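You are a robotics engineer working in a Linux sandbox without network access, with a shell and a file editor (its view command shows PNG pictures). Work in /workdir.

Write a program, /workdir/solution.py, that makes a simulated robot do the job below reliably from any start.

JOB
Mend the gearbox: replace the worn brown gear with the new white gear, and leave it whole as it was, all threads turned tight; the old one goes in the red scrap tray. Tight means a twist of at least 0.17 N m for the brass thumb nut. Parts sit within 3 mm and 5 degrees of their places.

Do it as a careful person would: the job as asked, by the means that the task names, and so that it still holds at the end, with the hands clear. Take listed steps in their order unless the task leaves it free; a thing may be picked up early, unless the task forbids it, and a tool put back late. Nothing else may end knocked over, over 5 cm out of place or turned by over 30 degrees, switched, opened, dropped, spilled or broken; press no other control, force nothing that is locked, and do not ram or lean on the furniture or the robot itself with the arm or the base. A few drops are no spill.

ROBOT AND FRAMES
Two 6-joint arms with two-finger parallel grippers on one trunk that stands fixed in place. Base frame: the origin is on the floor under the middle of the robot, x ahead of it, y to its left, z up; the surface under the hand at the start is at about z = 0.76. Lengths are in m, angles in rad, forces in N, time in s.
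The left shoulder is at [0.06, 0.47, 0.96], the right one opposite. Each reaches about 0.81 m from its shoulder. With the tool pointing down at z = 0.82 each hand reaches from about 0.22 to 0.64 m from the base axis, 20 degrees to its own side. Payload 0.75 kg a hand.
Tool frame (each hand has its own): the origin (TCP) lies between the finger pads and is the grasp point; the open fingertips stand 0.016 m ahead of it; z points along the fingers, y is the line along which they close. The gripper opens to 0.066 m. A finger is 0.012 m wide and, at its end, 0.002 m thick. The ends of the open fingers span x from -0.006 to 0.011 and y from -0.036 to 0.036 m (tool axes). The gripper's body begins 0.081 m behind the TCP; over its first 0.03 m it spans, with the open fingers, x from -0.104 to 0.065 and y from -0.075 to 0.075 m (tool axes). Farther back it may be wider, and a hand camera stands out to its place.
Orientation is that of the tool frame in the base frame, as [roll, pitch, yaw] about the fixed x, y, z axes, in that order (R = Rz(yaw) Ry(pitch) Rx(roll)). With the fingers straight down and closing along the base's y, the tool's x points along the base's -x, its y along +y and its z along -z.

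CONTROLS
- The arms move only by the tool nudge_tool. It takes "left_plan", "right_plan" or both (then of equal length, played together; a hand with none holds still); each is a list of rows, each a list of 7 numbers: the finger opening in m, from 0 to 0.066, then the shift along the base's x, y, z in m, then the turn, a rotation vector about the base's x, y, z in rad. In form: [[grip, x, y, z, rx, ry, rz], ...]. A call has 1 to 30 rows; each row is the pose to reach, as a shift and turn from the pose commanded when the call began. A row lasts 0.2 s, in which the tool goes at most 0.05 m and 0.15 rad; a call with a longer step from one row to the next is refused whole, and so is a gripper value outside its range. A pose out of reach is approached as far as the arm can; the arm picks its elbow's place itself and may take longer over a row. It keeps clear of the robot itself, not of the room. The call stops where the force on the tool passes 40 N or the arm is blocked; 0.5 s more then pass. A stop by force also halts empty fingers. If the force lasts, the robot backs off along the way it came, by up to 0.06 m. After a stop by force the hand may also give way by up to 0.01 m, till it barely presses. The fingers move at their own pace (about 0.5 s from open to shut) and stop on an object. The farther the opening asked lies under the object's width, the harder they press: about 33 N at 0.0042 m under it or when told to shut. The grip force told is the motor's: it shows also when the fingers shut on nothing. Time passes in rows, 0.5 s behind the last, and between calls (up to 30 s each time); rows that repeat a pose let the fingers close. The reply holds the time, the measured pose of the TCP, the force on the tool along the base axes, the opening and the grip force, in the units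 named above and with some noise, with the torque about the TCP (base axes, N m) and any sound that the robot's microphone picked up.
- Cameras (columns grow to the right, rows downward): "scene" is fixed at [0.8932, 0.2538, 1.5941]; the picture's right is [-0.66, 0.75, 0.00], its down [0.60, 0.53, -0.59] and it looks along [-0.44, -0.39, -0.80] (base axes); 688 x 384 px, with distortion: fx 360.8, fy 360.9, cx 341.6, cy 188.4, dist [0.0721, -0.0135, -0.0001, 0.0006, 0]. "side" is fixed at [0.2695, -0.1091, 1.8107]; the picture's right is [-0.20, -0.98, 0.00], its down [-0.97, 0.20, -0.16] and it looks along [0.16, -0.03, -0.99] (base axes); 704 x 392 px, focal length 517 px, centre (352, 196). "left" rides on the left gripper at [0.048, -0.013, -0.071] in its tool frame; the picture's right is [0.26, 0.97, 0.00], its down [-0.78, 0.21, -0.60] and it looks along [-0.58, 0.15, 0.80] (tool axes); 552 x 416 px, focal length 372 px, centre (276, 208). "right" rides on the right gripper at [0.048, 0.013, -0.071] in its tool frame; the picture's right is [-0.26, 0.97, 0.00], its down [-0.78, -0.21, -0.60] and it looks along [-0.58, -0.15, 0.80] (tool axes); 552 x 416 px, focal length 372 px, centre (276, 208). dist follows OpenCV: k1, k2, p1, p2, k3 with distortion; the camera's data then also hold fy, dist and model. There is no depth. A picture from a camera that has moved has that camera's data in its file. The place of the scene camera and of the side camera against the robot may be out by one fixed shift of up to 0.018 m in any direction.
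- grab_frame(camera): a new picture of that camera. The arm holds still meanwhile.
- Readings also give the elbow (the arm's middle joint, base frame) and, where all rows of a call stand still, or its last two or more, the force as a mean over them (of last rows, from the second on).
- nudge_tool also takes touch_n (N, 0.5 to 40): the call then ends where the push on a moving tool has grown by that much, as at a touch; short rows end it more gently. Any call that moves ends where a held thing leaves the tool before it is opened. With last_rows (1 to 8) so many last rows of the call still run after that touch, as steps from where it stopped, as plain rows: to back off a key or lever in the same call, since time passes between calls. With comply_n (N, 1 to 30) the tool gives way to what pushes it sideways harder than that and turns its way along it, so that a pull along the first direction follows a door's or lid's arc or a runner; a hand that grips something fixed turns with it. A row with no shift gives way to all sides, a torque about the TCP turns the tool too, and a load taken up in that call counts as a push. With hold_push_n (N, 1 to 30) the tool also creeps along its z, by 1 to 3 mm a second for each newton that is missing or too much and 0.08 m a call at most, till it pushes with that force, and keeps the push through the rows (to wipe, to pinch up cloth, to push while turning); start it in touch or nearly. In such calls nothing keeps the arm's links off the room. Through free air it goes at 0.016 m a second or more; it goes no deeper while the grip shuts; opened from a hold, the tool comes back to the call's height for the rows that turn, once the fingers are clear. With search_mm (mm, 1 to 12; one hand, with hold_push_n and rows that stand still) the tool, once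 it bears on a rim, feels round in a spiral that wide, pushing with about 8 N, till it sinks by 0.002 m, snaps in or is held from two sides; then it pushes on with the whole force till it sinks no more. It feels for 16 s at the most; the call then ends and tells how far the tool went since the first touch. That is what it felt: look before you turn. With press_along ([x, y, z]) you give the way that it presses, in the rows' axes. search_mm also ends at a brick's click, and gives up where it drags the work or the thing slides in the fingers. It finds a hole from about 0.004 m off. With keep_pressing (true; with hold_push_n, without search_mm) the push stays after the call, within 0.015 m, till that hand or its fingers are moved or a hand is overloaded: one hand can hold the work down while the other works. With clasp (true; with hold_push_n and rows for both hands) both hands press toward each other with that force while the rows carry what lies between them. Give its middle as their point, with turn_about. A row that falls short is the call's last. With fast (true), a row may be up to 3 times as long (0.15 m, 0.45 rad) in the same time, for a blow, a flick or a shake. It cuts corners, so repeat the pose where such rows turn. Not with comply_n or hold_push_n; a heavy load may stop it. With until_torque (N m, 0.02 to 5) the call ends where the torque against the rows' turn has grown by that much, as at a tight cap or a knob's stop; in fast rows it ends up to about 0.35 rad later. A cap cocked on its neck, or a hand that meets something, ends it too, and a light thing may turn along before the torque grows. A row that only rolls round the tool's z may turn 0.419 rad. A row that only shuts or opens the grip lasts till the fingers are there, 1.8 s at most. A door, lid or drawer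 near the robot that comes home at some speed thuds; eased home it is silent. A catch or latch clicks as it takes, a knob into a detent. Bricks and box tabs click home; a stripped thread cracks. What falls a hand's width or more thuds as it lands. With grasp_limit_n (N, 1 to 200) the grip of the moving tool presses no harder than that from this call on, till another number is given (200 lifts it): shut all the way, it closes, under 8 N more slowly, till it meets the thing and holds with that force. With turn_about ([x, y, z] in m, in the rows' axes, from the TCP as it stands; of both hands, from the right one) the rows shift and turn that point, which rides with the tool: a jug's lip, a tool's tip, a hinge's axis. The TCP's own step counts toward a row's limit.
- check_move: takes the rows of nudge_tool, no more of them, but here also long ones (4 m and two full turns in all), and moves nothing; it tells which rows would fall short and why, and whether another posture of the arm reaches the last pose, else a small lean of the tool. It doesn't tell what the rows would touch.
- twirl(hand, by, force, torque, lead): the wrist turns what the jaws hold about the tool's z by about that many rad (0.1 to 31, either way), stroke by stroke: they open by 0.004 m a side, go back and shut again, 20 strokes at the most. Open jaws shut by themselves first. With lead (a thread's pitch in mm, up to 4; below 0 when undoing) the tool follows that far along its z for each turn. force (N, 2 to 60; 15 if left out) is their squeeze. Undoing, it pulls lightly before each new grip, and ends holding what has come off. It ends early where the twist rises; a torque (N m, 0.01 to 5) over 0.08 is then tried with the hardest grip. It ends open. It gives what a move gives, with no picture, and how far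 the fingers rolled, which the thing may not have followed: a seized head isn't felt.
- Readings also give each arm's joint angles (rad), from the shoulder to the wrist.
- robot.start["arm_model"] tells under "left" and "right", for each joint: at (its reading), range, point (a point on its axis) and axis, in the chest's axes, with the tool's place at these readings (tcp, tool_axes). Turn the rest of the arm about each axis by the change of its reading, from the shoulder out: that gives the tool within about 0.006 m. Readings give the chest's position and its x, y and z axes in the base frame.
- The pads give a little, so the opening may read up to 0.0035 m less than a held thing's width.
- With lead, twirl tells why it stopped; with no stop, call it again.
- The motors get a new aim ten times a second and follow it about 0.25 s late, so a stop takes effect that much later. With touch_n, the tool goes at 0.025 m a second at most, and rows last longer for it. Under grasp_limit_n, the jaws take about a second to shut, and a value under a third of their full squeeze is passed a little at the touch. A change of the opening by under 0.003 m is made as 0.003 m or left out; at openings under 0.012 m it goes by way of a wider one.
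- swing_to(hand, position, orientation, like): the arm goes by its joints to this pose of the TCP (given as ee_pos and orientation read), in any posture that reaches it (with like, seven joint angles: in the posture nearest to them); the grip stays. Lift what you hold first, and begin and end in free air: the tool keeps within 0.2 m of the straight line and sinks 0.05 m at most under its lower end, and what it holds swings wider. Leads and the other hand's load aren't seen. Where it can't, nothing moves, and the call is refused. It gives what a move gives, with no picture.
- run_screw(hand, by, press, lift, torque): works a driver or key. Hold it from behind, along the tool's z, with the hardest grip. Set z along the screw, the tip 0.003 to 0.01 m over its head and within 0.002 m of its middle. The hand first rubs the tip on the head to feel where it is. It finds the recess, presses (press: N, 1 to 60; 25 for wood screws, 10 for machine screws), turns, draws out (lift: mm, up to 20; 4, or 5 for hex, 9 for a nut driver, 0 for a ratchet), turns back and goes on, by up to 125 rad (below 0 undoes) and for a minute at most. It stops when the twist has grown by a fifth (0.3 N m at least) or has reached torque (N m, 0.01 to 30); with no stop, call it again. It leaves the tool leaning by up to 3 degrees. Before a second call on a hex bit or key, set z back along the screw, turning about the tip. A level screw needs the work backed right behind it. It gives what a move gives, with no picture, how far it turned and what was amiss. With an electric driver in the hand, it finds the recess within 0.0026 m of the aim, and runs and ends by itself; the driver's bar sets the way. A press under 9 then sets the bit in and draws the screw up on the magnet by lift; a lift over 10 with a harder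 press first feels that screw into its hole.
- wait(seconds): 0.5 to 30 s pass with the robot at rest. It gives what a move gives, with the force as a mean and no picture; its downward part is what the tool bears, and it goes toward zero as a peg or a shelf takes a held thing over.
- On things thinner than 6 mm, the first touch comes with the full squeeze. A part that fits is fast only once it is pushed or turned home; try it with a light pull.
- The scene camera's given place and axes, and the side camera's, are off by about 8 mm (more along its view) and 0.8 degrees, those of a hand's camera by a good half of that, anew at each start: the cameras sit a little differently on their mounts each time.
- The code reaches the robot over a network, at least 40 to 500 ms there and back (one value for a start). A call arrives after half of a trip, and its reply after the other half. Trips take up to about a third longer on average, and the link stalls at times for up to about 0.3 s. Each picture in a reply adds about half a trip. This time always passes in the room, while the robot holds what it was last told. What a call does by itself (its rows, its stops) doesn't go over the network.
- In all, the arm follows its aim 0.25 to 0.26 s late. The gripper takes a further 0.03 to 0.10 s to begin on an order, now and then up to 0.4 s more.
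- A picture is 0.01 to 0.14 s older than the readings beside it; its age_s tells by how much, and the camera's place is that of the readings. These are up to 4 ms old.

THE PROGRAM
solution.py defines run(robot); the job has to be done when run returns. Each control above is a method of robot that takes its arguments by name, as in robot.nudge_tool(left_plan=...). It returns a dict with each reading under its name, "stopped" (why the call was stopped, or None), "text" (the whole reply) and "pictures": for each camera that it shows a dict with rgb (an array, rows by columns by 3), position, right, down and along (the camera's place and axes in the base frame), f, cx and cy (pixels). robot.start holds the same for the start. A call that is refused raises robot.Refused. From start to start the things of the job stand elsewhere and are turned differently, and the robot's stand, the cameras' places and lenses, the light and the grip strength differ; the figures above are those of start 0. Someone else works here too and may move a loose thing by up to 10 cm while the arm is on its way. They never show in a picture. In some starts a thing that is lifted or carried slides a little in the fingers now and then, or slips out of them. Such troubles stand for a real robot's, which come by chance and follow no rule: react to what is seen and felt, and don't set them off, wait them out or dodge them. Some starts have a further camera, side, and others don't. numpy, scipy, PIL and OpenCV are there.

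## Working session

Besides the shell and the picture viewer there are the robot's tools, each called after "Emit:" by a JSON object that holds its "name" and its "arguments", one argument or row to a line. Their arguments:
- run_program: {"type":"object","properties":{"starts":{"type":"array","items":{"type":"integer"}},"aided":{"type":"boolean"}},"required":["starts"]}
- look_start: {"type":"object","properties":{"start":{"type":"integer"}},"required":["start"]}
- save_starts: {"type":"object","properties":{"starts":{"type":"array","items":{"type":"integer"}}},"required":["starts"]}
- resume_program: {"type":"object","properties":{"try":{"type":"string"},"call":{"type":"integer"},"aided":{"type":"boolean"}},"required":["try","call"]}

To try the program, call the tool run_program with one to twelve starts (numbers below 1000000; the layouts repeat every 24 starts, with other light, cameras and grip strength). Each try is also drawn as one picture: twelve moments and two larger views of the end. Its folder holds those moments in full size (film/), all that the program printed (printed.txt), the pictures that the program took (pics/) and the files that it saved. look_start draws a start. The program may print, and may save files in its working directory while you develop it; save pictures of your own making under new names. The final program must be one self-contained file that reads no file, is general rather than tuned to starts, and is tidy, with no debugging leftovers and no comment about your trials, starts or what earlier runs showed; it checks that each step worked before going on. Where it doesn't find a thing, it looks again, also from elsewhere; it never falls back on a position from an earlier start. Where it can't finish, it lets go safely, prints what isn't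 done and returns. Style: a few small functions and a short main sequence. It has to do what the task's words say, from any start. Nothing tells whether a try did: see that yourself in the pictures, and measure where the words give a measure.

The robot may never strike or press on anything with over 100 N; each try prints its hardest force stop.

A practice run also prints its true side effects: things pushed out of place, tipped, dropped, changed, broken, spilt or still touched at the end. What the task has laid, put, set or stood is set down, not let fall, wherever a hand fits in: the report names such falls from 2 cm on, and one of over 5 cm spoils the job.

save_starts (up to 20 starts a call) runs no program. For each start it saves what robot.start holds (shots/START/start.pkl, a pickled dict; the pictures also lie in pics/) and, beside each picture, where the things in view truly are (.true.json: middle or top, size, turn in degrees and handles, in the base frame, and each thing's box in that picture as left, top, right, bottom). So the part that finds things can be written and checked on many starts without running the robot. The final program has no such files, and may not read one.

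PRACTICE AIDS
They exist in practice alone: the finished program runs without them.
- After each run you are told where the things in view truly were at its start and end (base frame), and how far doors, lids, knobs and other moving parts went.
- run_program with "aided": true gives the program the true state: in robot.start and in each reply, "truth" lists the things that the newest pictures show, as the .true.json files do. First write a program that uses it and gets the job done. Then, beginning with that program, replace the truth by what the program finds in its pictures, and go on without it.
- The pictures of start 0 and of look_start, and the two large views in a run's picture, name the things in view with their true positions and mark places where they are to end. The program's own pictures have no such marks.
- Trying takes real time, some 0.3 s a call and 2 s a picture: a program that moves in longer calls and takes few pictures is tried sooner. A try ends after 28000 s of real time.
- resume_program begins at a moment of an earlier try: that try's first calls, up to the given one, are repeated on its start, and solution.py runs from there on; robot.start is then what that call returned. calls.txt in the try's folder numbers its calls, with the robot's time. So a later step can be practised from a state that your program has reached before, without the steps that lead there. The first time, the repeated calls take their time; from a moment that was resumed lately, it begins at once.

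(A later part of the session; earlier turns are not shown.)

```bash
cd /workdir; ls; wc -l src/*.py; cat src/a_geometry.py src/b_view.py
```

```text
build.py
core.py
drop.py
exp.py
lg.sh
lib2.py
log.txt
mont.py
mv.py
old
pics
plot.py
runs
sb.sh
shots
solution.py
src
start0
tools.py
v
vis0.py
  219 src/a_geometry.py
  159 src/b_view.py
  239 src/c_hand.py
  339 src/d_find.py
  579 src/e_job.py
  135 src/z_dev.py
 1670 total
"""Swaps the gearbox's worn gear for the new one and puts the gearbox together again.

Things are found by fitting their edges to the hand cameras' pictures. Poses are 4x4 matrices in
the base frame; shapes are written in mm. The gearbox's frame lies on top of its cover, with x
toward the motor. A part's frame lies at the foot of its bore.
"""
from contextlib import suppress

import cv2
import numpy as np
from numpy.linalg import inv, norm
from scipy.linalg import eigvalsh
from scipy.optimize import least_squares
from scipy.spatial import ConvexHull
from scipy.spatial.transform import Rotation

MM = 0.001
TABLE = 0.76
CARRY = 0.935  # height of the tool at which a held part clears the gearbox


class Unfinished(Exception):
    """A step could not be done."""


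class Setback(Exception):
    """A step went wrong and is worth another go."""


# ---------------------------------------------------------------- poses

def pose(rotation=np.eye(3), place=(0, 0, 0)):
    result = np.eye(4)
    result[:3, :3], result[:3, 3] = rotation, place
    return result


def shift(x=0.0, y=0.0, z=0.0):
    return pose(place=(x, y, z))


def turn(x=0.0, y=0.0, z=0.0):
    return pose(Rotation.from_rotvec([x, y, z]).as_matrix())


def twist(vector):
    return shift(*vector[:3]) @ turn(*vector[3:])


def untwist(frame):
    return np.r_[frame[:3, 3], Rotation.from_matrix(frame[:3, :3]).as_rotvec()]


def apply(frame, points):
    return np.asarray(points) @ frame[:3, :3].T + frame[:3, 3]


def gap(start, end):
    """Shift and rotation vector, along the base's axes, from one pose to another."""
    return np.r_[end[:3, 3] - start[:3, 3], untwist(end @ inv(start))[3:]]


def heading(frame):
    return np.arctan2(frame[1, 0], frame[0, 0])


def tilt(frame):
    return np.arccos(np.clip(frame[2, 2], -1, 1))


def level(frame):
    return shift(*frame[:3, 3]) @ turn(z=heading(frame))


def at_height(frame, z):
    return shift(z=z - frame[2, 3]) @ frame


def wrap(angle):
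    return (angle + np.pi) % (2 * np.pi) - np.pi


DOWN = turn(y=np.pi)
ROUND = np.arange(24) * np.pi / 12


# ---------------------------------------------------------------- shapes

def segment(a, b, step=2.0):
    """Points along a straight edge, each followed by the edge's direction."""
    a, b = np.array(a, float), np.array(b, float)
    count = max(1, int(norm(b - a) / step))
    points = a + np.outer((np.arange(count) + 0.5) / count, b - a)
    return np.hstack([points * MM, np.tile((b - a) / norm(b - a), (count, 1))])


def contour(corners, z, step=2.0):
    return np.vstack([segment((*corners[i - 1], z), (*corners[i], z), step) for i in range(len(corners))])


def oblong(x0, x1, y0, y1):
    return [(x0, y0), (x1, y0), (x1, y1), (x0, y1)]


def circle(radius, x=0.0, count=16):
    return [(x + radius * np.cos(a), radius * np.sin(a)) for a in np.arange(count) * 2 * np.pi / count]


def ring(radius, z, x=0.0):
    count = max(12, int(radius * 3.2))
    return contour(circle(radius / np.cos(np.pi / count), x, count), z, 100)


def solid(points, grow=-0.4):
    """The planes that bound the convex hull of some points."""
    planes = np.unique(ConvexHull(np.array(points) * MM).equations.round(6), axis=0)
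    return planes - [0, 0, 0, grow * MM]


def prism(corners, z0, z1):
    return solid([(*corner, z) for corner in corners for z in (z0, z1)])


def hidden(eye, points, solids):
    result = np.zeros(len(points), bool)
    for planes in solids:
        rate = (points - eye) @ planes[:, :3].T + 1e-12
        crossing = -(planes[:, :3] @ eye + planes[:, 3]) / rate
        enter = np.where(rate < 0, crossing, -np.inf).max(1)
        leave = np.where(rate > 0, crossing, np.inf).min(1)
        result |= (enter < leave) & (enter < 1) & (leave > 0)
    return result


class Shape:
    """Sharp edges, upright cylinders (x, radius, z0, z1), the solids that can hide them, and rounded
    rims (x, radius, z), of which only the far half makes an edge."""

    def __init__(self, edges=(), posts=(), solids=(), rims=()):
        self.edges, self.posts, self.solids, self.rims = list(edges), list(posts), list(solids), list(rims)

    def __add__(self, other):
        return Shape(self.edges + other.edges, self.posts + other.posts, self.solids + other.solids,
                     self.rims + other.rims)

    def moved(self, x, z):
        return Shape([edge + [x * MM, 0, z * MM, 0, 0, 0] for edge in self.edges],
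                     [(at + x, radius, z0 + z, z1 + z) for at, radius, z0, z1 in self.posts],
                     [planes @ shift(-x * MM, 0, -z * MM) for planes in self.solids],
                     [(at + x, radius, top + z) for at, radius, top in self.rims])

    def outline(self, eye):
        """The edges that show from a point of view."""
        edges = list(self.edges)
        for x, radius, z0, z1 in self.posts:
            way = eye[:2] / MM - [x, 0]
            spread = np.arccos(min(1, radius / (norm(way) + 1e-9)))
            for angle in np.arctan2(way[1], way[0]) + np.array([spread, -spread]):
                flank = x + radius * np.cos(angle), radius * np.sin(angle)
                edges.append(segment((*flank, z0), (*flank, z1)))
        for x, radius, z in self.rims:
            rim = ring(radius, z, x)
            edges.append(rim[(rim[:, :2] - [x * MM, 0]) @ (eye[:2] - [x * MM, 0]) < 0])
        edges = np.vstack(edges)
        return edges[~hidden(eye, edges[:, :3], self.solids)]


def drum(radius, z0, z1):
    return Shape([ring(radius, z0), ring(radius, z1)], [(0, radius, z0, z1)], [prism(circle(radius), z0, z1)])


def pin(x, radius, top):
    return Shape([ring(2, top, x)], [(x, radius, -37, top - 2)], [prism(circle(radius, x), -40, top - 1)])


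def finger_edges(width):
    lines = [((0.5, -0.07, 17.2), (8, 0.08, 17.5), 0.9), ((10, 4.13, 12), (19.1, 24.9, -35), 1.7),
             ((-2.78, 0.46, 12), (-20, 5.2, -35), 1.7)]
    return Shape([segment(*[(x, side * (width / MM / 2 + y), z) for x, y, z in (a, b)], step)
                  for a, b, step in lines for side in (1, -1)])


FINGER = np.array([(17.5, 0, 8.5, 1.5), (12, -3, 10.2, 4.2), (-55, -28, 23, 34)])  # z, x from, x to, thickness


def finger_points(width, cuts=FINGER):
    """The corners of some cuts through the two fingers."""
    return np.array([[(x, side * (width / MM / 2 + y), z) for z, *xs, thick in cuts for x in xs for y in (0, thick)]
                     for side in (1, -1)]) * MM


def finger_solids(width):
    return [solid(points / MM, 0.5) for points in finger_points(width)]


TEETH = [(radius * np.cos(angle), radius * np.sin(angle)) for k in range(28)
         for radius, angle in zip((16, 17.95, 17.95, 16), (k + np.array([-0.4, -0.16, 0.16, 0.4])) * np.pi / 14)]
ARROW = [(-38.8, 1.94), (-20.8, 1.94), (-20.8, 6.7), (-9.2, 0), (-20.8, -6.7), (-20.8, -1.94), (-38.8, -1.94)]
LID = oblong(-65.6, 49.6, -28.05, 28.05)
CASE = oblong(-57.6, 57.6, -28.05, 28.05)
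PLATE = oblong(-75.4, 186, -44.3, 75.8)

GEAR = drum(8, 9, 21) + Shape([ring(3.16, 0), ring(3.16, 21), contour(TEETH, 0), contour(TEETH, 9)],
                              solids=[prism(circle(15.5), 0, 9), prism(circle(18.6), 3.8, 5.2)])
COLLAR = drum(10, 0, 12) + Shape([ring(3.3, 0), ring(3.3, 12)])
NUT = drum(6, 0, 9) + drum(12.45, 9, 19.2) + Shape([ring(3.07, 0), ring(3.07, 19.2)])
KNOB = Shape([ring(3.1, 0), ring(6.7, 0), ring(10.65, 16.2)], [(0, 6.7, 0, 15), (0, 10.7, 16.5, 24.5)],
             [prism(circle(6.7), 0, 17), prism(circle(10.7), 16.2, 25)], [(0, 10.6, 25.1)])
COVER = Shape([contour(LID, 30, 2.3), contour(ARROW, 30.5)] + [ring(3.55, 30, x) for x in (-54, 0, 38)],
              solids=[prism(LID, 0, 30)])
MOTOR = solid([(x, 17 + y, z - 34) for y, z in circle(50) for x in (88, 200)])
FRAME = (Shape([contour(PLATE, -79, 4.2), contour(CASE, -42, 3.8)],
               solids=[prism(CASE, -42, -38), MOTOR, prism(oblong(88, 200, -30, 60), -79, -34),
                       prism(oblong(57, 90, 8, 32), -46, -22)])
         + pin(8, 3, 30) + pin(46, 2.85, 12) + pin(-46, 2.85, 12))
RIM = Shape([contour(oblong(-57.5, 57.5, -28, 28), -30, 2.3), contour(oblong(-55.5, 55.5, -26, 26), -30, 2.3),
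             ring(2.3, -29, -21.3)],
            solids=[prism(oblong(-57.5, 57.5, y - 1, y + 1), -42, -30) for y in (-27, 27)]
            + [prism(oblong(x - 1, x + 1, -28, 28), -42, -30) for x in (-56.5, 56.5)])


# ---------------------------------------------------------------- pictures

FREE = np.array([8 * MM] * 3 + [0.05] * 3)  # how far a fit may stray from its guess
UPRIGHT = np.array([5 * MM] * 3 + [0.003, 0.003, 0.05])
FLAT = UPRIGHT * [1, 1, 0.02, 1, 1, 1]


class View:
    """A hand camera's picture, with the camera's pose and the solids that stand in its way."""

    def __init__(self, picture, camera, blinds):
        self.rgb, self.focal = picture["rgb"], picture["f"]
        self.centre = np.array([picture["cx"], picture["cy"]]) - 0.5
        self.camera, self.blinds = camera, blinds
        self.tone = cv2.GaussianBlur(np.sqrt(self.rgb.astype(np.float32) + 8), (0, 0), 0.7)
        self.glare = cv2.erode(self.rgb.min(2), np.ones((3, 3))) > 232
        self.ridges = None

    def pixel(self, points):
        return points[..., :2] / points[..., 2:] * self.focal + self.centre

    def shows(self, points):
        """Which points (camera's axes) lie in the picture, above the gripper's rail, and unhidden."""
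        spot = self.pixel(points)
        inside = (points[:, 2] > 0.02) & (spot > 3).all(1) & (spot < [self.rgb.shape[1] - 4, 300]).all(1)
        inside[inside] = ~hidden(np.zeros(3), points[inside], self.blinds)
        return inside

    def colours(self, points, solids=()):
        """The colours at points of the base frame, NaN where they don't show."""
        local = apply(inv(self.camera), points)
        seen = self.shows(local)
        seen[seen] = ~hidden(self.camera[:3, 3], points[seen], solids)
        column, row = self.pixel(local[seen]).round().astype(int).T
        result = np.full(points.shape, np.nan, np.float32)
        result[seen] = cv2.medianBlur(self.rgb, 3)[row, column] + 4.0
        return result

    def edges(self, shape, local):
        """A shape's visible edge points, their pixels and their normals in the picture."""
        edges = shape.outline(inv(local)[:3, 3])
        edges = edges[self.shows(apply(local, edges[:, :3]))]
        spot = self.pixel(apply(local, edges[:, :3]))
        along = self.pixel(apply(local, edges[:, :3] + 1e-4 * edges[:, 3:])) - spot
        return edges[:, :3], spot, along[:, ::-1] * [1, -1] / (norm(along, axis=1, keepdims=True) + 1e-12)

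    def share_shown(self, shape, frame):
        local = inv(self.camera) @ frame
        return self.shows(apply(local, shape.outline(inv(local)[:3, 3])[:, :3])).mean()

    def nearest_edges(self, spot, normal, reach):
        """The picture's edge next to each pixel, along its normal, and how far it can be trusted."""
        steps = np.arange(-reach - 1, reach + 1.01, 0.5)
        profile = 0
        for aside in (-1.2, 0, 1.2):
            probe = spot[:, None] + steps[:, None] * normal[:, None] + aside * normal[:, None, ::-1] * [-1, 1]
            profile = profile + cv2.remap(self.tone, probe.astype(np.float32), None, cv2.INTER_LINEAR,
                                          borderMode=cv2.BORDER_REPLICATE) / 3
        slope = norm(profile[:, 2:] - profile[:, :-2], axis=2)
        peak = (slope[:, 1:-1] >= slope[:, :-2]) & (slope[:, 1:-1] > slope[:, 2:])
        merit = np.minimum(slope[:, 1:-1], 1.2) * peak * np.exp(-0.75 * (steps[2:-2] / reach) ** 2)
        best = merit.argmax(1)
        a, b, c = (slope[np.arange(len(best)), best + k] for k in range(3))
        offset = steps[best + 2] + 0.5 * np.clip(0.5 * (a - c) / np.minimum(a - 2 * b + c, -1e-6), -1, 1)
        return spot + offset[:, None] * normal, np.clip((b - 0.12) / 0.4, 0, 1) * (merit.max(1) > 0)

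    def fit(self, shape, guess, slack=FREE, reaches=(8, 5, 3, 2, 2)):
        """Refines a pose; also gives the share of the shape's edges that the picture bears out."""
        local = start = inv(self.camera) @ guess
        prior = np.diag(1 / slack ** 2)
        for reach in reaches:
            points, spot, normal = self.edges(shape, local)
            if len(points) < 20:
                return guess, 0.0
            found, trust = self.nearest_edges(spot, normal, reach)
            for k in range(4):
                seen = apply(local, points)
                miss = ((self.pixel(seen) - found) * normal).sum(1)
                pull = np.c_[normal, -(normal * seen[:, :2]).sum(1) / seen[:, 2]] * self.focal / seen[:, 2:]
                pull = pull @ local[:3, :3]
                slopes = np.hstack([pull, np.cross(points, pull)])
                scale = max(0.6, reach / (1.5 + k))
                weighted = slopes.T * trust / (1 + (miss / scale) ** 2) ** 2 / scale ** 2
                local = local @ twist(-np.linalg.solve(weighted @ slopes + prior,
                                                       weighted @ miss + prior @ untwist(inv(start) @ local)))
        good = (abs(miss) < 0.8) & (trust > 0.3)
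        self.matches = points[good], found[good], normal[good]
        return self.camera @ local, good.sum() / (self.weights(spot, good).sum() + 5)

    def weights(self, spot, good):
        """An edge that is missed counts for little where the picture is washed out."""
        column, row = spot.round().astype(int).T
        return np.where(self.glare[row, column] & ~good, 0.35, 1)

    def proof(self, shape, frame):
        """A stricter share, for things that may be anywhere: edges of every direction have to be borne out,
        and many edges count for more than few."""
        points, spot, normal = self.edges(shape, inv(self.camera) @ frame)
        if len(points) < 20:
            return 0.0
        found, trust = self.nearest_edges(spot, normal, 2)
        good = (norm(found - spot, axis=1) < 0.8) & (trust > 0.3)
        crowd = (norm(spot[:, None] - spot, axis=2) < 1.5).sum(1)
        return eigvalsh(normal.T * (good / crowd) @ normal,
                        normal.T * (self.weights(spot, good) / crowd) @ normal + 8 * np.eye(2))[0]

    def ridge_maps(self):
        """For eight directions, how strongly an edge runs near each pixel."""
        if self.ridges is None:
            across, down = cv2.Sobel(self.tone, -1, 1, 0) / 8, cv2.Sobel(self.tone, -1, 0, 1) / 8
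            slopes = [np.minimum(norm(across * np.cos(a) + down * np.sin(a), axis=2), 0.6)
                      for a in np.arange(8) * np.pi / 8]
            peaks = [cv2.dilate(np.maximum(slopes[k] - 0.7 * slopes[k - 4], 0), np.ones((5, 5))) for k in range(8)]
            self.ridges = np.array([np.pad(cv2.GaussianBlur(peak, (0, 0), 2), 100) for peak in peaks])
        return self.ridges

    def ridge_score(self, normal, spots):
        """How well edges with these normals lie on the picture's, for any number of sets of their pixels."""
        ways = np.round(np.arctan2(normal[:, 1], normal[:, 0]) * 8 / np.pi).astype(int) % 8
        ridges = self.ridge_maps()
        column, row = np.moveaxis((spots.round().astype(int) + 100).clip(0, np.array(ridges.shape[:0:-1]) - 1), -1, 0)
        return ridges[ways, row, column].mean(-1)

    def sweep(self, shape, guess, reach):
        """Moves a guess across the picture, by up to so many pixels, to where its edges fit best."""
        local = inv(self.camera) @ guess
        points, spot, normal = self.edges(shape, local)
        if len(points) < 20:
            return guess
        ways = np.round(np.arctan2(normal[:, 1], normal[:, 0]) * 8 / np.pi).astype(int) % 8
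        ridges, size = self.ridge_maps(), 2 * reach + 1
        score = sum(ridges[way][v:v + size, u:u + size]
                    for (u, v), way in zip(spot.round().astype(int) + 100 - reach, ways))
        down, across = np.array(np.unravel_index(score.argmax(), score.shape)) - reach
        scale = apply(local, points)[:, 2].mean() / self.focal
        return self.camera @ shift(across * scale, down * scale) @ local

    def choose(self, shape, guesses):
        """The one among many like poses whose edges fit best, and how well."""
        local = inv(self.camera) @ guesses
        points, _, normal = self.edges(shape, local[len(local) // 2])
        if len(points) < 20:
            return guesses[0], 0.0
        seen = local[:, :3] @ np.c_[points, np.ones(len(points))].T
        scores = self.ridge_score(normal, self.pixel(seen.transpose(0, 2, 1)))
        return guesses[scores.argmax()], scores.max() * len(points) / (len(points) + 30)

    def match(self, shape, guesses, reach, slack=FREE):
        """The best fit that can be had from any of the guesses."""
        fits = [self.fit(shape, self.sweep(shape, guess @ turn(z=phase), reach), slack)
                for guess in guesses for phase in ((0, 0.075, 0.15) if shape is GEAR else (0,))]
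        return max(fits, key=lambda fit: fit[1])

    def track(self, shape, guess, slack=FREE, reach=30):
        """Fits a shape that should be about where it was."""
        near = self.fit(shape, guess, slack)
        return near if near[1] > 0.72 else max(near, self.match(shape, [guess], reach, slack), key=lambda fit: fit[1])
```

```bash
cd /workdir; cat src/c_hand.py src/d_find.py
```

```text
# ---------------------------------------------------------------- arms

WRIST = 0.2  # from the wrist's centre to the tool
REACH = 0.581  # how far from the shoulder the wrist's centre is taken for fine work
PLAY = np.array([0.011, 0.034, 0.03, 0.006, -0.009, 0.012])  # joint travel that overcomes friction
EASE = np.array([0.004, 0, 0, 0.002, 0, 0.004])  # joint travel that stops the creep after a move
JOINTS = np.array([(-3, -1.8, -0.1, -1.4, 0.3, -2.95), (3, 1.2, 3.1, 1.4, 2.1, 2.95)])  # the ranges that are used
STILL = np.zeros(6)


def ramp(start, end, step=0.04, angle=0.13):
    count = int(np.ceil(max(1, norm((end - start)[:3]) / step, norm((end - start)[3:]) / angle)))
    return [start + (end - start) * k / count for k in range(1, count + 1)]


class Hand:
    """One arm with its gripper and camera. Poses are true ones, as far as it is calibrated."""

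    def __init__(self, robot, side):
        self.robot, self.side, self.reply = robot, side, robot.start
        self.model = robot.start["arm_model"][side]
        self.chest = shift(*robot.start["chest position"])
        self.shoulder = apply(self.chest, self.model["point"][1])
        self.sign = k = 1 if side == "left" else -1
        axes = [[0.2561 * k, -0.776, -0.5763], [0.9666, 0.2047 * k, 0.1539 * k], [-0.0014 * k, -0.5965, 0.8026]]
        self.mount = self.drawn_mount = pose(Rotation.from_matrix(axes).as_matrix(), (0.0485, -0.0125 * k, -0.0709))
        self.offsets = np.zeros(6)  # of the joints from their readings
        self.axis = None  # the commanded direction of the fingers, as long as it is known
        self.opening = 0.066
        self.other, self.resting = None, True
        self.part = self.hold = None  # what it holds, and that part's pose in the tool's frame
        self.heard = ""  # all sounds so far

    def reading(self, name):
        return np.array(self.reply[f"{self.side}_{name}"])

    @property
    def joints(self):
        return np.delete(self.reading("joint angles"), 2)

    @property
    def roll(self):
        return -self.sign * (self.joints[5] + self.offsets[5])

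    @property
    def width(self):
        return float(self.reading("gripper_width"))

    @property
    def read(self):
        return pose(Rotation.from_euler("xyz", self.reading("orientation")).as_matrix(), self.reading("ee_pos"))

    @property
    def tool(self):
        return self.correction(self.joints, self.offsets) @ self.read

    def correction(self, joints, offsets):
        return self.forward(joints + offsets)[0] @ inv(self.forward(joints)[0])

    def forward(self, joints):
        """The tool's pose and Jacobian at these joint angles."""
        frame, hinges = self.chest, []
        for k, angle in zip((0, 1, 3, 4, 5, 6), joints):
            axis, point = np.array(self.model["axis"][k]), np.array(self.model["point"][k])
            axis = axis / norm(axis)
            hinges.append((frame[:3, :3] @ axis, apply(frame, point)))
            frame = frame @ shift(*point) @ turn(*axis * (angle - self.model["at"][k])) @ shift(*-point)
        frame = frame @ pose(Rotation.from_matrix(np.array(self.model["tool_axes"]).T).as_matrix(), self.model["tcp"])
        axes, points = np.array(hinges).transpose(1, 0, 2)
        return frame, np.hstack([np.cross(axes, frame[:3, 3] - points), axes]).T

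    def inverse(self, target):
        """The joint readings at which the tool has this pose."""
        joints = self.joints
        for _ in range(60):
            frame, slopes = self.forward(joints)
            step = np.linalg.solve(slopes.T @ slopes + 1e-5 * np.eye(6), slopes.T @ gap(frame, target))
            joints = joints + step * min(1, 0.2 / (abs(step).max() + 1e-12))
            if abs(step).max() < 1e-5:
                break
        return np.r_[joints[:5], wrap(joints[5])] - self.offsets

    def easiest(self, targets, cost):
        """The cheapest of some poses that the joints allow, after its cost."""
        for price, k in sorted((cost(target), k) for k, target in enumerate(targets))[:30]:
            joints = self.inverse(targets[k])
            if (JOINTS[0] < joints).all() and (joints < JOINTS[1]).all():
                return price, targets[k]
        return np.inf, min(targets, key=cost)

    def way_to(self, target):
        return gap(self.read, self.forward(self.inverse(target))[0])

    def radius(self, points):
        return norm(np.asarray(points)[..., :2] - self.shoulder[:2], axis=-1)

    def stretch(self, target):
        return norm(apply(target, (0, 0, -WRIST)) - self.shoulder)

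    def facing(self, place):
        """The tool pointing down at a place, with its wrist unrolled."""
        x, y = np.asarray(place)[:2] - self.shoulder[:2]
        return shift(*place) @ turn(z=np.arctan2(y, x)) @ DOWN

    def viewpoint(self, place, distance, roll=0.0, lean=0.0, aside=0.0):
        """A pose within reach from which the camera sees a place between the fingers."""
        sight = apply(self.mount, np.array([0, -0.25, 1]) * distance)
        for more in np.arange(0, 0.9, 0.05):
            target = self.facing(place) @ turn(-aside, -lean - more) @ turn(z=roll) @ shift(*-sight)
            if self.stretch(target) < 0.57:
                break
        return target

    def send(self, rows, openings=None, **options):
        """Plays rows of shifts and turns and tells why they were stopped, if they were."""
        plan = [[float(opening), *map(float, row)] for opening, row in zip(openings or [self.opening] * 30, rows)]
        self.reply = self.robot.nudge_tool(**{f"{self.side}_plan": plan}, **options)
        self.heard += self.reply.get("heard") or ""
        stop = self.reply["stopped"]
        self.axis = None if stop or self.axis is None else apply(turn(*rows[-1][3:]), self.axis)
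        if self.part and self.width < self.part.width - 5 * MM:
            raise Setback(f"the {self.part.name} slipped out of the fingers")
        if "passed its limit" in (stop or "") or "blocked" in (stop or ""):
            raise Setback(f"the {self.side} hand ran into something")
        return stop

    def swing(self, target):
        """Goes by the joints, which also makes the commanded pose a known one."""
        joints = self.inverse(target)
        frame = self.forward(joints)[0]
        self.reply = self.robot.swing_to(hand=self.side, position=frame[:3, 3].tolist(),
                                         orientation=Rotation.from_matrix(frame[:3, :3]).as_euler("xyz").tolist(),
                                         like=np.insert(joints, 2, 0).tolist())
        self.axis = frame[:3, 2]

    def go(self, *targets, step=0.04, **options):
        """Moves through poses, to within some millimetres."""
        rows = [STILL]
        for target in targets:
            rows += ramp(rows[-1], self.way_to(target), step)
        rows, done, stop = rows[1:] + rows[-1:], STILL, None
        while rows and not stop:
            stop = self.send([gap(twist(done), twist(row)) for row in rows[:30]], **options)
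            rows, done = rows[30:], rows[:30][-1]
        return stop

    def raised(self, target):
        """A pose, lifted to a height that clears everything and drawn in to where that can be reached."""
        target = at_height(target, max(CARRY, target[2, 3]))
        inward = (self.shoulder - target[:3, 3]) * [1, 1, 0]
        return shift(*inward / norm(inward) * max(0, self.stretch(target) - 0.588)) @ target

    def travel(self, target):
        """Moves to a pose by way of a height that clears everything, once the other hand is out of the way."""
        if not self.other.resting:
            self.other.rest()
        self.resting = False
        if abs(self.inverse(target)[5] - self.joints[5]) > 2:
            self.go(self.raised(self.tool))
            self.swing(self.raised(shift(z=0.02) @ self.raised(target)))
            self.go(target)
        else:
            self.go(self.raised(self.tool), self.raised(target), target)
        if norm(gap(self.tool, target)[:3]) > 0.04:
            raise Setback(f"the {self.side} arm doesn't get where it should")

    def slack(self, way):
        """The move that takes up the friction of the three big joints toward the given directions."""
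        frame, slopes = self.forward(self.joints)
        torque = -(slopes[:3] + np.cross(slopes[3:].T, -WRIST * frame[:3, 2]).T).T @ self.reading("force")
        lever = self.radius(apply(frame, (0, 0, -WRIST))) / 0.5
        middle, friction = np.array([0, -0.7 * lever, -0.15]), np.array([0.5, 2.1 * lever, 1.2])
        return slopes[:, :3] @ (friction * (way[:3] - np.clip((torque[:3] - middle) / friction, -2, 2))) * 0.0068

    def relax(self):
        self.send([self.slack(STILL)] * 3)

    def line(self, target, step=0.004):
        """A short straight move that allows for the joints' friction."""
        start = self.slack(np.clip((self.inverse(target) - self.joints) / 0.008, -1, 1))
        end = start + self.way_to(target)
        step = max(step, norm((end - start)[:3]) / 24)
        return self.send(ramp(STILL, start) + ramp(start, end, step) + [end] * 2)

    def press(self, force, rows=3):
        self.send([STILL] * rows, hold_push_n=force, press_along=[0, 0, -1])

    def settle(self, target, again=False):
        """Comes to a pose with every joint moving its usual way, so that friction leaves the same error."""
        slopes = self.forward(self.inverse(target))[1]
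        end = self.way_to(target) + (slopes @ EASE if again else self.slack(np.ones(6)))
        back = end - slopes @ PLAY
        self.send(ramp(STILL, back, 0.03) + [back] + ramp(back, end, 0.008) + [end] * 2 + [end - slopes @ EASE] * 2)

    def servo(self, target, measure, sideways, upward, again=False):
        """Settles on a pose, and again for as long as measure() gives one that is too far off."""
        for k in range(6):
            self.settle(target, again or k > 0)
            target = measure()
            miss = gap(self.tool, target)
            if norm(miss[:2]) < sideways * (1 + k / 4) and abs(miss[2]) < upward * (1 + k / 4):
                break
        return target

    def rolling(self, angle, step=0.415):
        count = int(np.ceil(abs(angle) / step)) or 1
        axis = self.read[:3, 2] if self.axis is None else self.axis
        return [np.r_[0, 0, 0, axis * angle * k / count] for k in range(1, count + 1)]

    def roll_to(self, angle):
        rows = self.rolling(angle - self.roll)
        self.send(rows + rows[-1:])

    def grip(self, opening):
        self.opening = opening
        self.send([STILL] * 2, grasp_limit_n=200)

    def look(self):
        picture = self.robot.grab_frame(camera=self.side)["pictures"][self.side]
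        return View(picture, self.tool @ self.mount, [planes @ self.mount for planes in finger_solids(self.width)])

    def look_at(self, place, distance, **attitude):
        self.travel(self.viewpoint(place, distance, **attitude))
        return self.look()

    def find_fingers(self, view):
        """Tells the camera's seat on the gripper from where the fingers show."""
        blinds, view.blinds = view.blinds, []
        shape, slack = finger_edges(self.width), np.repeat([5 * MM, 0.01], 3)
        guesses = [view.camera @ shift(z=depth * MM) @ inv(self.mount) for depth in range(-15, 16, 3)]
        tool, share = view.fit(shape, view.match(shape, guesses, 40, slack)[0], slack, (2, 2))
        view.blinds = blinds
        return (inv(tool) @ view.camera, view.matches) if share > 0.7 else (self.mount, None)

    def rest(self):
        self.travel(self.facing((0.3, 0.52 * self.sign, 1.03)))
        self.resting = True


# ---------------------------------------------------------------- finding things

class Part:
    """A part of the gearbox. Its profile holds radius and height of its outermost corners. Its measures are: the
    opening at which it is held, how low on it the fingertips may go, its place in the gearbox, and its height
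    when it rests on its pin's tip. All are given in mm."""

    def __init__(self, name, shape, profile, measures, fitted=True):
        self.name, self.shape, self.fitted = name, shape, fitted
        self.radii, self.heights = np.array(profile).T * MM
        self.width, self.floor, self.x, self.seat, self.tip = np.array(measures) * MM
        self.top = self.heights[-1]
        self.pose = None  # where it was last seen off the gearbox
        self.z = self.seat  # and how high it was last seen on its pin

    @property
    def tumbled(self):
        return not self.fitted and self.pose is not None and tilt(self.pose) > 0.8

    @property
    def opening(self):
        if self.shape is GEAR and self.tumbled:
            return 0.052
        return 0.066 if self.shape is COVER else 0.046 if self.x < 0 else 0.036

    def bottom(self, frame):
        """The height of its lowest point when it has this pose."""
        return frame[2, 3] + min(self.heights * frame[2, 2] - self.radii * np.sin(tilt(frame)))

    def grasp(self, roll=0.0, lean=0.0):
        """The tool's pose in the part's frame."""
        frame = turn(z=roll) @ DOWN @ turn(y=lean) @ shift(z=-12 * MM)
        tips = apply(frame, np.array([(-3, 0, 17.4), (9, 0, 17.4)]) * MM)
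        return shift(z=self.floor + 1.2 * MM - tips[:, 2].min()) @ frame

    def grips(self, lean):
        """The tool's poses that take the part as it lies, at this angle to its axis."""
        rolls = (0, np.pi) if self.shape is COVER else ROUND + np.arctan2(*self.pose[2, 1::-1])
        band = self.heights[self.radii == self.radii.max()].mean()
        grips = [self.pose @ (shift(z=band) @ turn(z=roll) @ DOWN @ turn(y=lean) @ shift(z=-12 * MM)
                              if self.tumbled else self.grasp(roll, lean)) for roll in rolls]
        lifts = [self.bottom(self.pose) + 1.2 * MM - lowest_tip(grip, self.opening) for grip in grips]
        return [shift(z=max(0, lift)) @ grip for grip, lift in zip(grips, lifts) if lift < 5 * MM and grip[2, 2] < -0.68]

    def postures(self):
        """Ways in which it may rest: upright, leaning on something, on a side, or upside down."""
        sides = 0.38, *np.arctan2(np.diff(self.heights), np.diff(self.radii))
        turns = [turn(z=a) @ turn(y=side) for side in sides for a in ROUND[::2]]
        frames = [way @ shift(z=-self.top / 2) for way in [np.eye(4)] + turns + [DOWN] * (self.shape is not COLLAR)]
        return [shift(z=-self.bottom(frame)) @ frame for frame in frames]


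def lowest_tip(tool, width):
    return apply(tool, finger_points(width, FINGER[:2]))[..., 2].min()


class Gearbox:
    def __init__(self):
        self.pose = self.height = None
        self.knob = Part("knob", KNOB, [(6.7, 0), (10.7, 16.2), (10.7, 25)], (20.3, 8.5, 8, 18, 30))
        self.nuts = [Part("thumb nut", NUT, [(6, 0), (12.4, 9), (12.4, 19.2)], (23.5, 5.5, x, 0, 12)) for x in (46, -46)]
        self.cover = Part("cover", COVER, [(28, 0), (28, 30)], (55.1, 11.4, 8, -30, 2))
        self.collar = Part("collar", COLLAR, [(10, 0), (10, 12)], (17.4, 0, 8, -17.6, 30))
        self.worn, self.new = (Part(name, GEAR, [(18, 0), (18, 9), (8, 21)], (13.9, 9, 8, -36.6, 30), fitted)
                               for name, fitted in (("worn gear", True), ("new gear", False)))
        self.parts = [self.knob, *self.nuts, self.cover, self.collar, self.worn, self.new]

    def shape(self, unsure=None):
        """What shows of the gearbox as it is now; an unsure part only hides things."""
        shape = FRAME if self.cover.fitted else FRAME + RIM
        for part in self.parts:
            if part.fitted:
                plain = part is unsure or part.shape is GEAR
                shape += (Shape(solids=part.shape.solids) if plain else part.shape).moved(part.x / MM, part.seat / MM)
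        return shape

    def loose(self, but):
        """The other parts that are known to lie about."""
        return [part for part in self.parts if part is not but and part.pose is not None and not part.fitted]

    def middles(self, but):
        """Where the middles of the other round parts show."""
        frames = [(part, part.pose) for part in self.loose(but)]
        frames += [(part, self.on_pin(part, part.z)) for part in self.parts
                   if part.fitted and not (self.cover.fitted and part.seat < 0)]
        return [apply(frame, (0, 0, part.top / 2)) for part, frame in frames if COVER not in (part.shape, but.shape)]

    def stand_at(self, frame):
        self.pose, self.height = level(frame), frame[2, 3]

    def on_pin(self, part, z):
        return self.pose @ shift(part.x, 0, z)

    def solids(self):
        """Its bulk, in the base frame."""
        bulk = self.shape().solids + [prism(PLATE, -86, -79), prism(CASE, -79, -42),
                                      prism(oblong(200, 228, 12, 22), -39, -29)]
        return [planes @ inv(self.pose) for planes in bulk]

    def ridge(self):
        """Points on its highest parts."""
        points = [(x, y, 22) for x in range(90, 190, 20) for y in (0, 20, 40)] + [(8, 0, 44), (46, 0, 19), (-46, 0, 19)]
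        return apply(self.pose, np.array(points) * MM)


class Chart:
    """The table from above, as some pictures show it."""
    STEP = 0.003

    def __init__(self, height=TABLE):
        x, y = np.meshgrid(np.arange(0.14, 0.7, self.STEP), np.arange(-0.86, 0.86, self.STEP), indexing="ij")
        self.points = np.stack([x, y, 0 * x + height], -1)
        self.layers = np.zeros((0, *self.points.shape), np.float32)

    def add(self, view, solids=()):
        layer = view.colours(self.points.reshape(-1, 3), solids).reshape(1, *self.points.shape)
        self.layers = np.vstack([self.layers, layer])
        return self

    def cell(self, points):
        index = ((np.asarray(points)[..., :2] - self.points[0, 0, :2]) / self.STEP).round().astype(int)
        return tuple(np.moveaxis(np.clip(index, 0, np.array(self.points.shape[:2]) - 1), -1, 0))

    def tints(self):
        """Redness and hue, which the light's strength doesn't change."""
        red, green, blue = np.moveaxis(self.layers, -1, 0)
        return np.log(red / green), (green - blue) / np.maximum(red - blue, 1)

    def wood(self):
        """The tints of the bare table."""
        redness, hue = self.tints()
        brown = (redness > 0.3) & (hue > 0.15)
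        return np.median(redness[brown]), np.median(hue[brown])

    def bare(self):
        (redness, hue), wood = self.tints(), self.wood()
        mask = ((abs(redness - wood[0]) < 0.17) & (hue > 0.5 * wood[1])).any(0)
        return cv2.morphologyEx(mask.astype(np.uint8), cv2.MORPH_CLOSE, np.ones((4, 4)))

    def room(self, mask):
        """How far each cell lies from the nearest one outside a mask."""
        return cv2.distanceTransform(np.pad(mask, 1), cv2.DIST_L2, 5)[1:-1, 1:-1] * self.STEP

    def patches(self, mask):
        """Middle, short and long side, heading and filled share of a mask's patches, largest first."""
        mask = cv2.morphologyEx(mask.any(0).astype(np.uint8), cv2.MORPH_OPEN, np.ones((3, 3)))
        mask = cv2.morphologyEx(mask, cv2.MORPH_CLOSE, np.ones((7, 7)))
        found = []
        for border in sorted(cv2.findContours(mask, cv2.RETR_EXTERNAL, cv2.CHAIN_APPROX_SIMPLE)[0],
                             key=cv2.contourArea, reverse=True):
            (column, row), sides, angle = cv2.minAreaRect(border)
            found.append((self.points[0, 0] + np.array([row, column, 0]) * self.STEP, *np.sort(sides) * self.STEP,
                          -np.radians(angle), cv2.contourArea(border) / (np.prod(sides) + 1)))
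        return found


def nearest(hands, place):
    return min(hands, key=lambda hand: hand.radius(place))


def blue_patch(view):
    chart = Chart(TABLE + 0.007).add(view)
    patches = chart.patches(chart.layers[..., 2] > 1.2 * chart.layers[..., 0])
    return patches[0] if patches and patches[0][2] > 0.06 else None


def spot_gearbox(view, box):
    """Looks for the gearbox, on its blue plate, anywhere in a picture."""
    patch = blue_patch(view)
    if patch is None:
        return None, 0.0
    guesses = [shift(*patch[0][:2], TABLE + 0.086) @ turn(z=patch[3] + quarter * np.pi / 2 + nudge) @ shift(-0.055, -0.016)
               for quarter in range(4) for nudge in (-0.12, 0, 0.12)]
    shape = box.shape()
    fits = [view.match(shape, [guess], 60, 2 * FREE) for guess in guesses]
    return max(((found, share * min(1, 1.6 * view.share_shown(shape, found))) for found, share in fits),
               key=lambda fit: fit[1])


def find_gearbox(hands, box, first=()):
    """Searches the table for the gearbox."""
    for place in [*first, *[(x, y, TABLE) for x in (0.48, 0.36, 0.6) for y in (-0.12, 0.12, -0.4, 0.4)]]:
        hand = nearest(hands, place)
        for distance in (0.36, 0.33, 0.3):
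            view = hand.look_at(place, distance)
            patch = blue_patch(view)
            if patch is None:
                break
            found, share = spot_gearbox(view, box)
            if share > 0.72:
                return box.stand_at(found)
            place = patch[0]
    raise Unfinished("the gearbox can't be found")


def sight(view, box, unsure=None):
    """Brings the gearbox's pose up to date from a close picture, if that shows it well.
    Such a picture tells little about height, so the known one is kept where it fits."""
    shape = box.shape(unsure)
    found, share = view.track(shape, at_height(box.pose, box.height), UPRIGHT)
    flat = view.fit(shape, at_height(level(found), box.height), FLAT)
    if flat[1] > share - 0.08:
        found, share = flat
    sure = share > (0.47 if norm(gap(box.pose, found)[:2]) < 4 * MM else 0.6)
    if sure:
        box.pose = level(found)
    return sure


CALIBRATION = [(0.24, 0, 0.1, 0, 0.066), (0.18, -0.9, 0.1, 0.1, 0.05), (0.2, -1.5, 0.3, -0.15, 0.066),
               (0.22, 0, 0.4, 0.2, 0.04), (0.2, 1.5, 0.3, 0.15, 0.066), (0.18, 0.9, 0.1, -0.2, 0.05),
               (0.17, 0, 0, 0, 0.066)]


def calibrate(hand, box):
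    """Finds the joints' offsets and the camera's seat by looking at the gearbox from several sides."""
    sights, fingers = [], []
    for distance, roll, lean, aside, hand.opening in CALIBRATION:
        view = hand.look_at(box.pose[:3, 3], distance, roll=roll, lean=lean, aside=aside)
        matches = hand.find_fingers(view)[1]
        found, share = view.track(box.shape(), box.pose, reach=80)
        if share < 0.6:
            guesses = [box.pose @ turn(z=a) @ shift(z=z) for a in np.linspace(-0.1, 0.1, 5) for z in (-0.02, 0, 0.02)]
            found, share = view.match(box.shape(), guesses, 80, 2 * FREE)
        fingers += [(view, *matches)] if matches else []
        if share > 0.55:
            sights.append((hand.joints, hand.read, inv(view.camera) @ found))
            adjust(hand, box, sights, fingers)
    if len(sights) < 4:
        raise Setback("the gearbox doesn't show well")


def adjust(hand, box, sights, fingers):
    def unpack(x):
        return x[:6], hand.drawn_mount @ twist(x[6:12]), shift(*x[12:15]) @ start @ turn(z=x[15])

    def errors(x):
        offsets, mount, frame = unpack(x)
        result = [x[:12] / np.repeat([0.03, 0.03, 6 * MM, 0.012], 3), [(frame[2, 3] - TABLE - 0.086) / (3 * MM)]]
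        for joints, read, seen in sights:
            miss = untwist(inv(frame) @ hand.correction(joints, offsets) @ read @ mount @ seen)
            result.append(miss / np.repeat([0.4 * MM, 0.002], 3))
        for view, points, found, normal in fingers:
            result.append(((view.pixel(apply(inv(mount), points)) - found) * normal).sum(1) / 3)
        return np.concatenate(result)

    start = box.pose
    hand.offsets, hand.mount, found = unpack(least_squares(errors, np.zeros(16), loss="soft_l1", x_scale=0.01).x)
    box.stand_at(found)


def survey(hand, box):
    """Charts the table within the hand's reach."""
    chart = Chart()
    hand.opening = 0.066
    for x, y in ((0.46, 0.1), (0.5, 0.38), (0.42, 0.64), (0.33, 0.62), (0.33, 0.38), (0.33, 0.14), (0.34, -0.06)):
        chart.add(hand.look_at((x, y * hand.sign, TABLE), 0.33, lean=-0.2), box.solids())
    return chart


def red_square(chart, wood):
    redness, hue = chart.tints()
    for middle, short, long, _, filled in chart.patches((redness > 0.3) & (hue < 0.45 * wood[1])):
        if 0.098 < short and long < min(0.145, short + 0.022) and filled > 0.8:
            return middle
    return None


def around(place, *radii):
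    """A place and places in rings about it."""
    return [np.array(place)] + [place + radius * np.array([np.cos(a), np.sin(a), 0])
                                for radius in radii for a in np.arange(6) * np.pi / 3]


def find_tray(hand, box, wood, near):
    chart = Chart(TABLE + 0.014)
    for place in around(near, 0.07, 0.16):
        middle = red_square(chart.add(hand.look_at(place, 0.3, lean=-0.2), box.solids()), wood)
        if middle is not None:
            return middle
    raise Unfinished("the scrap tray can't be found")


def looks_white(view, found):
    faces = [view.colours(apply(found, np.array([(*corner, z) for corner in circle(12.5)]) * MM),
                          [planes @ inv(found) for planes in GEAR.solids]) for z in (0, 9)]
    face = np.vstack(faces)
    return not np.isnan(face).all() and np.nanpercentile(face.min(1) / face.max(1), 20) > 0.53


TILE = np.array([shift(x * MM, y * MM) for x in range(-24, 25, 3) for y in range(-24, 25, 3)])


def tile_guesses(view, box, part):
    """A round part's likeliest pose in each of its postures on each tile of the table and of the gearbox."""
    case = np.array([(x, y, 3 if box.cover.fitted else -35) for x in (-46, 0, 46) for y in (-14, 14)]) * MM
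    places = np.vstack([Chart(TABLE + 0.004).points[::16, ::16].reshape(-1, 3), apply(box.pose, case)])
    places = places[norm(places - view.camera[:3, 3], axis=1) < 1.7 * (view.camera[2, 3] - TABLE)]
    places = places[~np.isnan(view.colours(places + [0, 0, 0.012])[:, 0])]
    return [view.choose(part.shape, TILE @ shift(*place) @ posture) for posture in part.postures() for place in places]


def arrow_guesses(view):
    """The cover's likeliest poses, in many attitudes, under each red patch that could be its arrow."""
    red, green, blue = np.moveaxis(view.rgb + 4.0, -1, 0)
    mask = (red > 1.8 * green) & (green - blue < 0.15 * (red - blue))
    _, _, sizes, middles = cv2.connectedComponentsWithStats(mask.astype(np.uint8))
    attitudes = [turn(z=yaw) @ turn(y=pitch) @ turn(x=roll) @ shift(0.0235, 0, -0.03) for yaw in np.arange(36) * np.pi / 18
                 for pitch, roll in ((0, 0), (0.3, 0), (-0.3, 0), (0, 0.4), (0, -0.4))]
    guesses = []
    for size, middle in sorted(zip(sizes[:, 4], middles.tolist()), key=lambda patch: abs(np.log(patch[0] / 400)))[:4]:
        ray = view.camera[:3, :3] @ np.r_[(middle - view.centre) / view.focal, 1]
        depths = np.sqrt(150 / size) * MM * view.focal * np.arange(0.7, 1.2, 0.02)
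        places = np.array([shift(*view.camera[:3, 3] + depth * ray) for depth in depths])
        places = places[abs(places[:, 2, 3] - TABLE - 0.09) < 0.08]
        guesses += [view.choose(COVER, places @ attitude) for attitude in attitudes if len(places)]
    return guesses


def spot_part(view, box, part):
    """Looks for a part all over a picture; gives its likeliest pose and how well that is borne out."""
    def way(point):
        return (point - view.camera[:3, 3]) / norm(point - view.camera[:3, 3])

    guesses = arrow_guesses(view) if part.shape is COVER else tile_guesses(view, box, part)
    best = None, 0.0
    for guess, _ in sorted(guesses, key=lambda guess: -guess[1])[:60]:
        found = view.match(part.shape, [guess], 3, FREE * (1 + 2 * (part.shape is COVER)))[0]
        share = view.proof(part.shape, found) * min(1, 1.3 * view.share_shown(part.shape, found))
        share -= 0.05 * (tilt(found) > 0.8)
        if part.shape is GEAR and looks_white(view, found) != (part is box.new):
            share -= 0.25
        middle = apply(found, (0, 0, part.top / 2))
        taken = any(norm(np.cross(way(middle), other - middle)) < 9 * MM for other in box.middles(part))
        if share > best[1] and not taken and abs(found[2, 3] - guess[2, 3]) < 0.02 and tilt(inv(guess) @ found) < 0.4:
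            best = found, share
    return best
```

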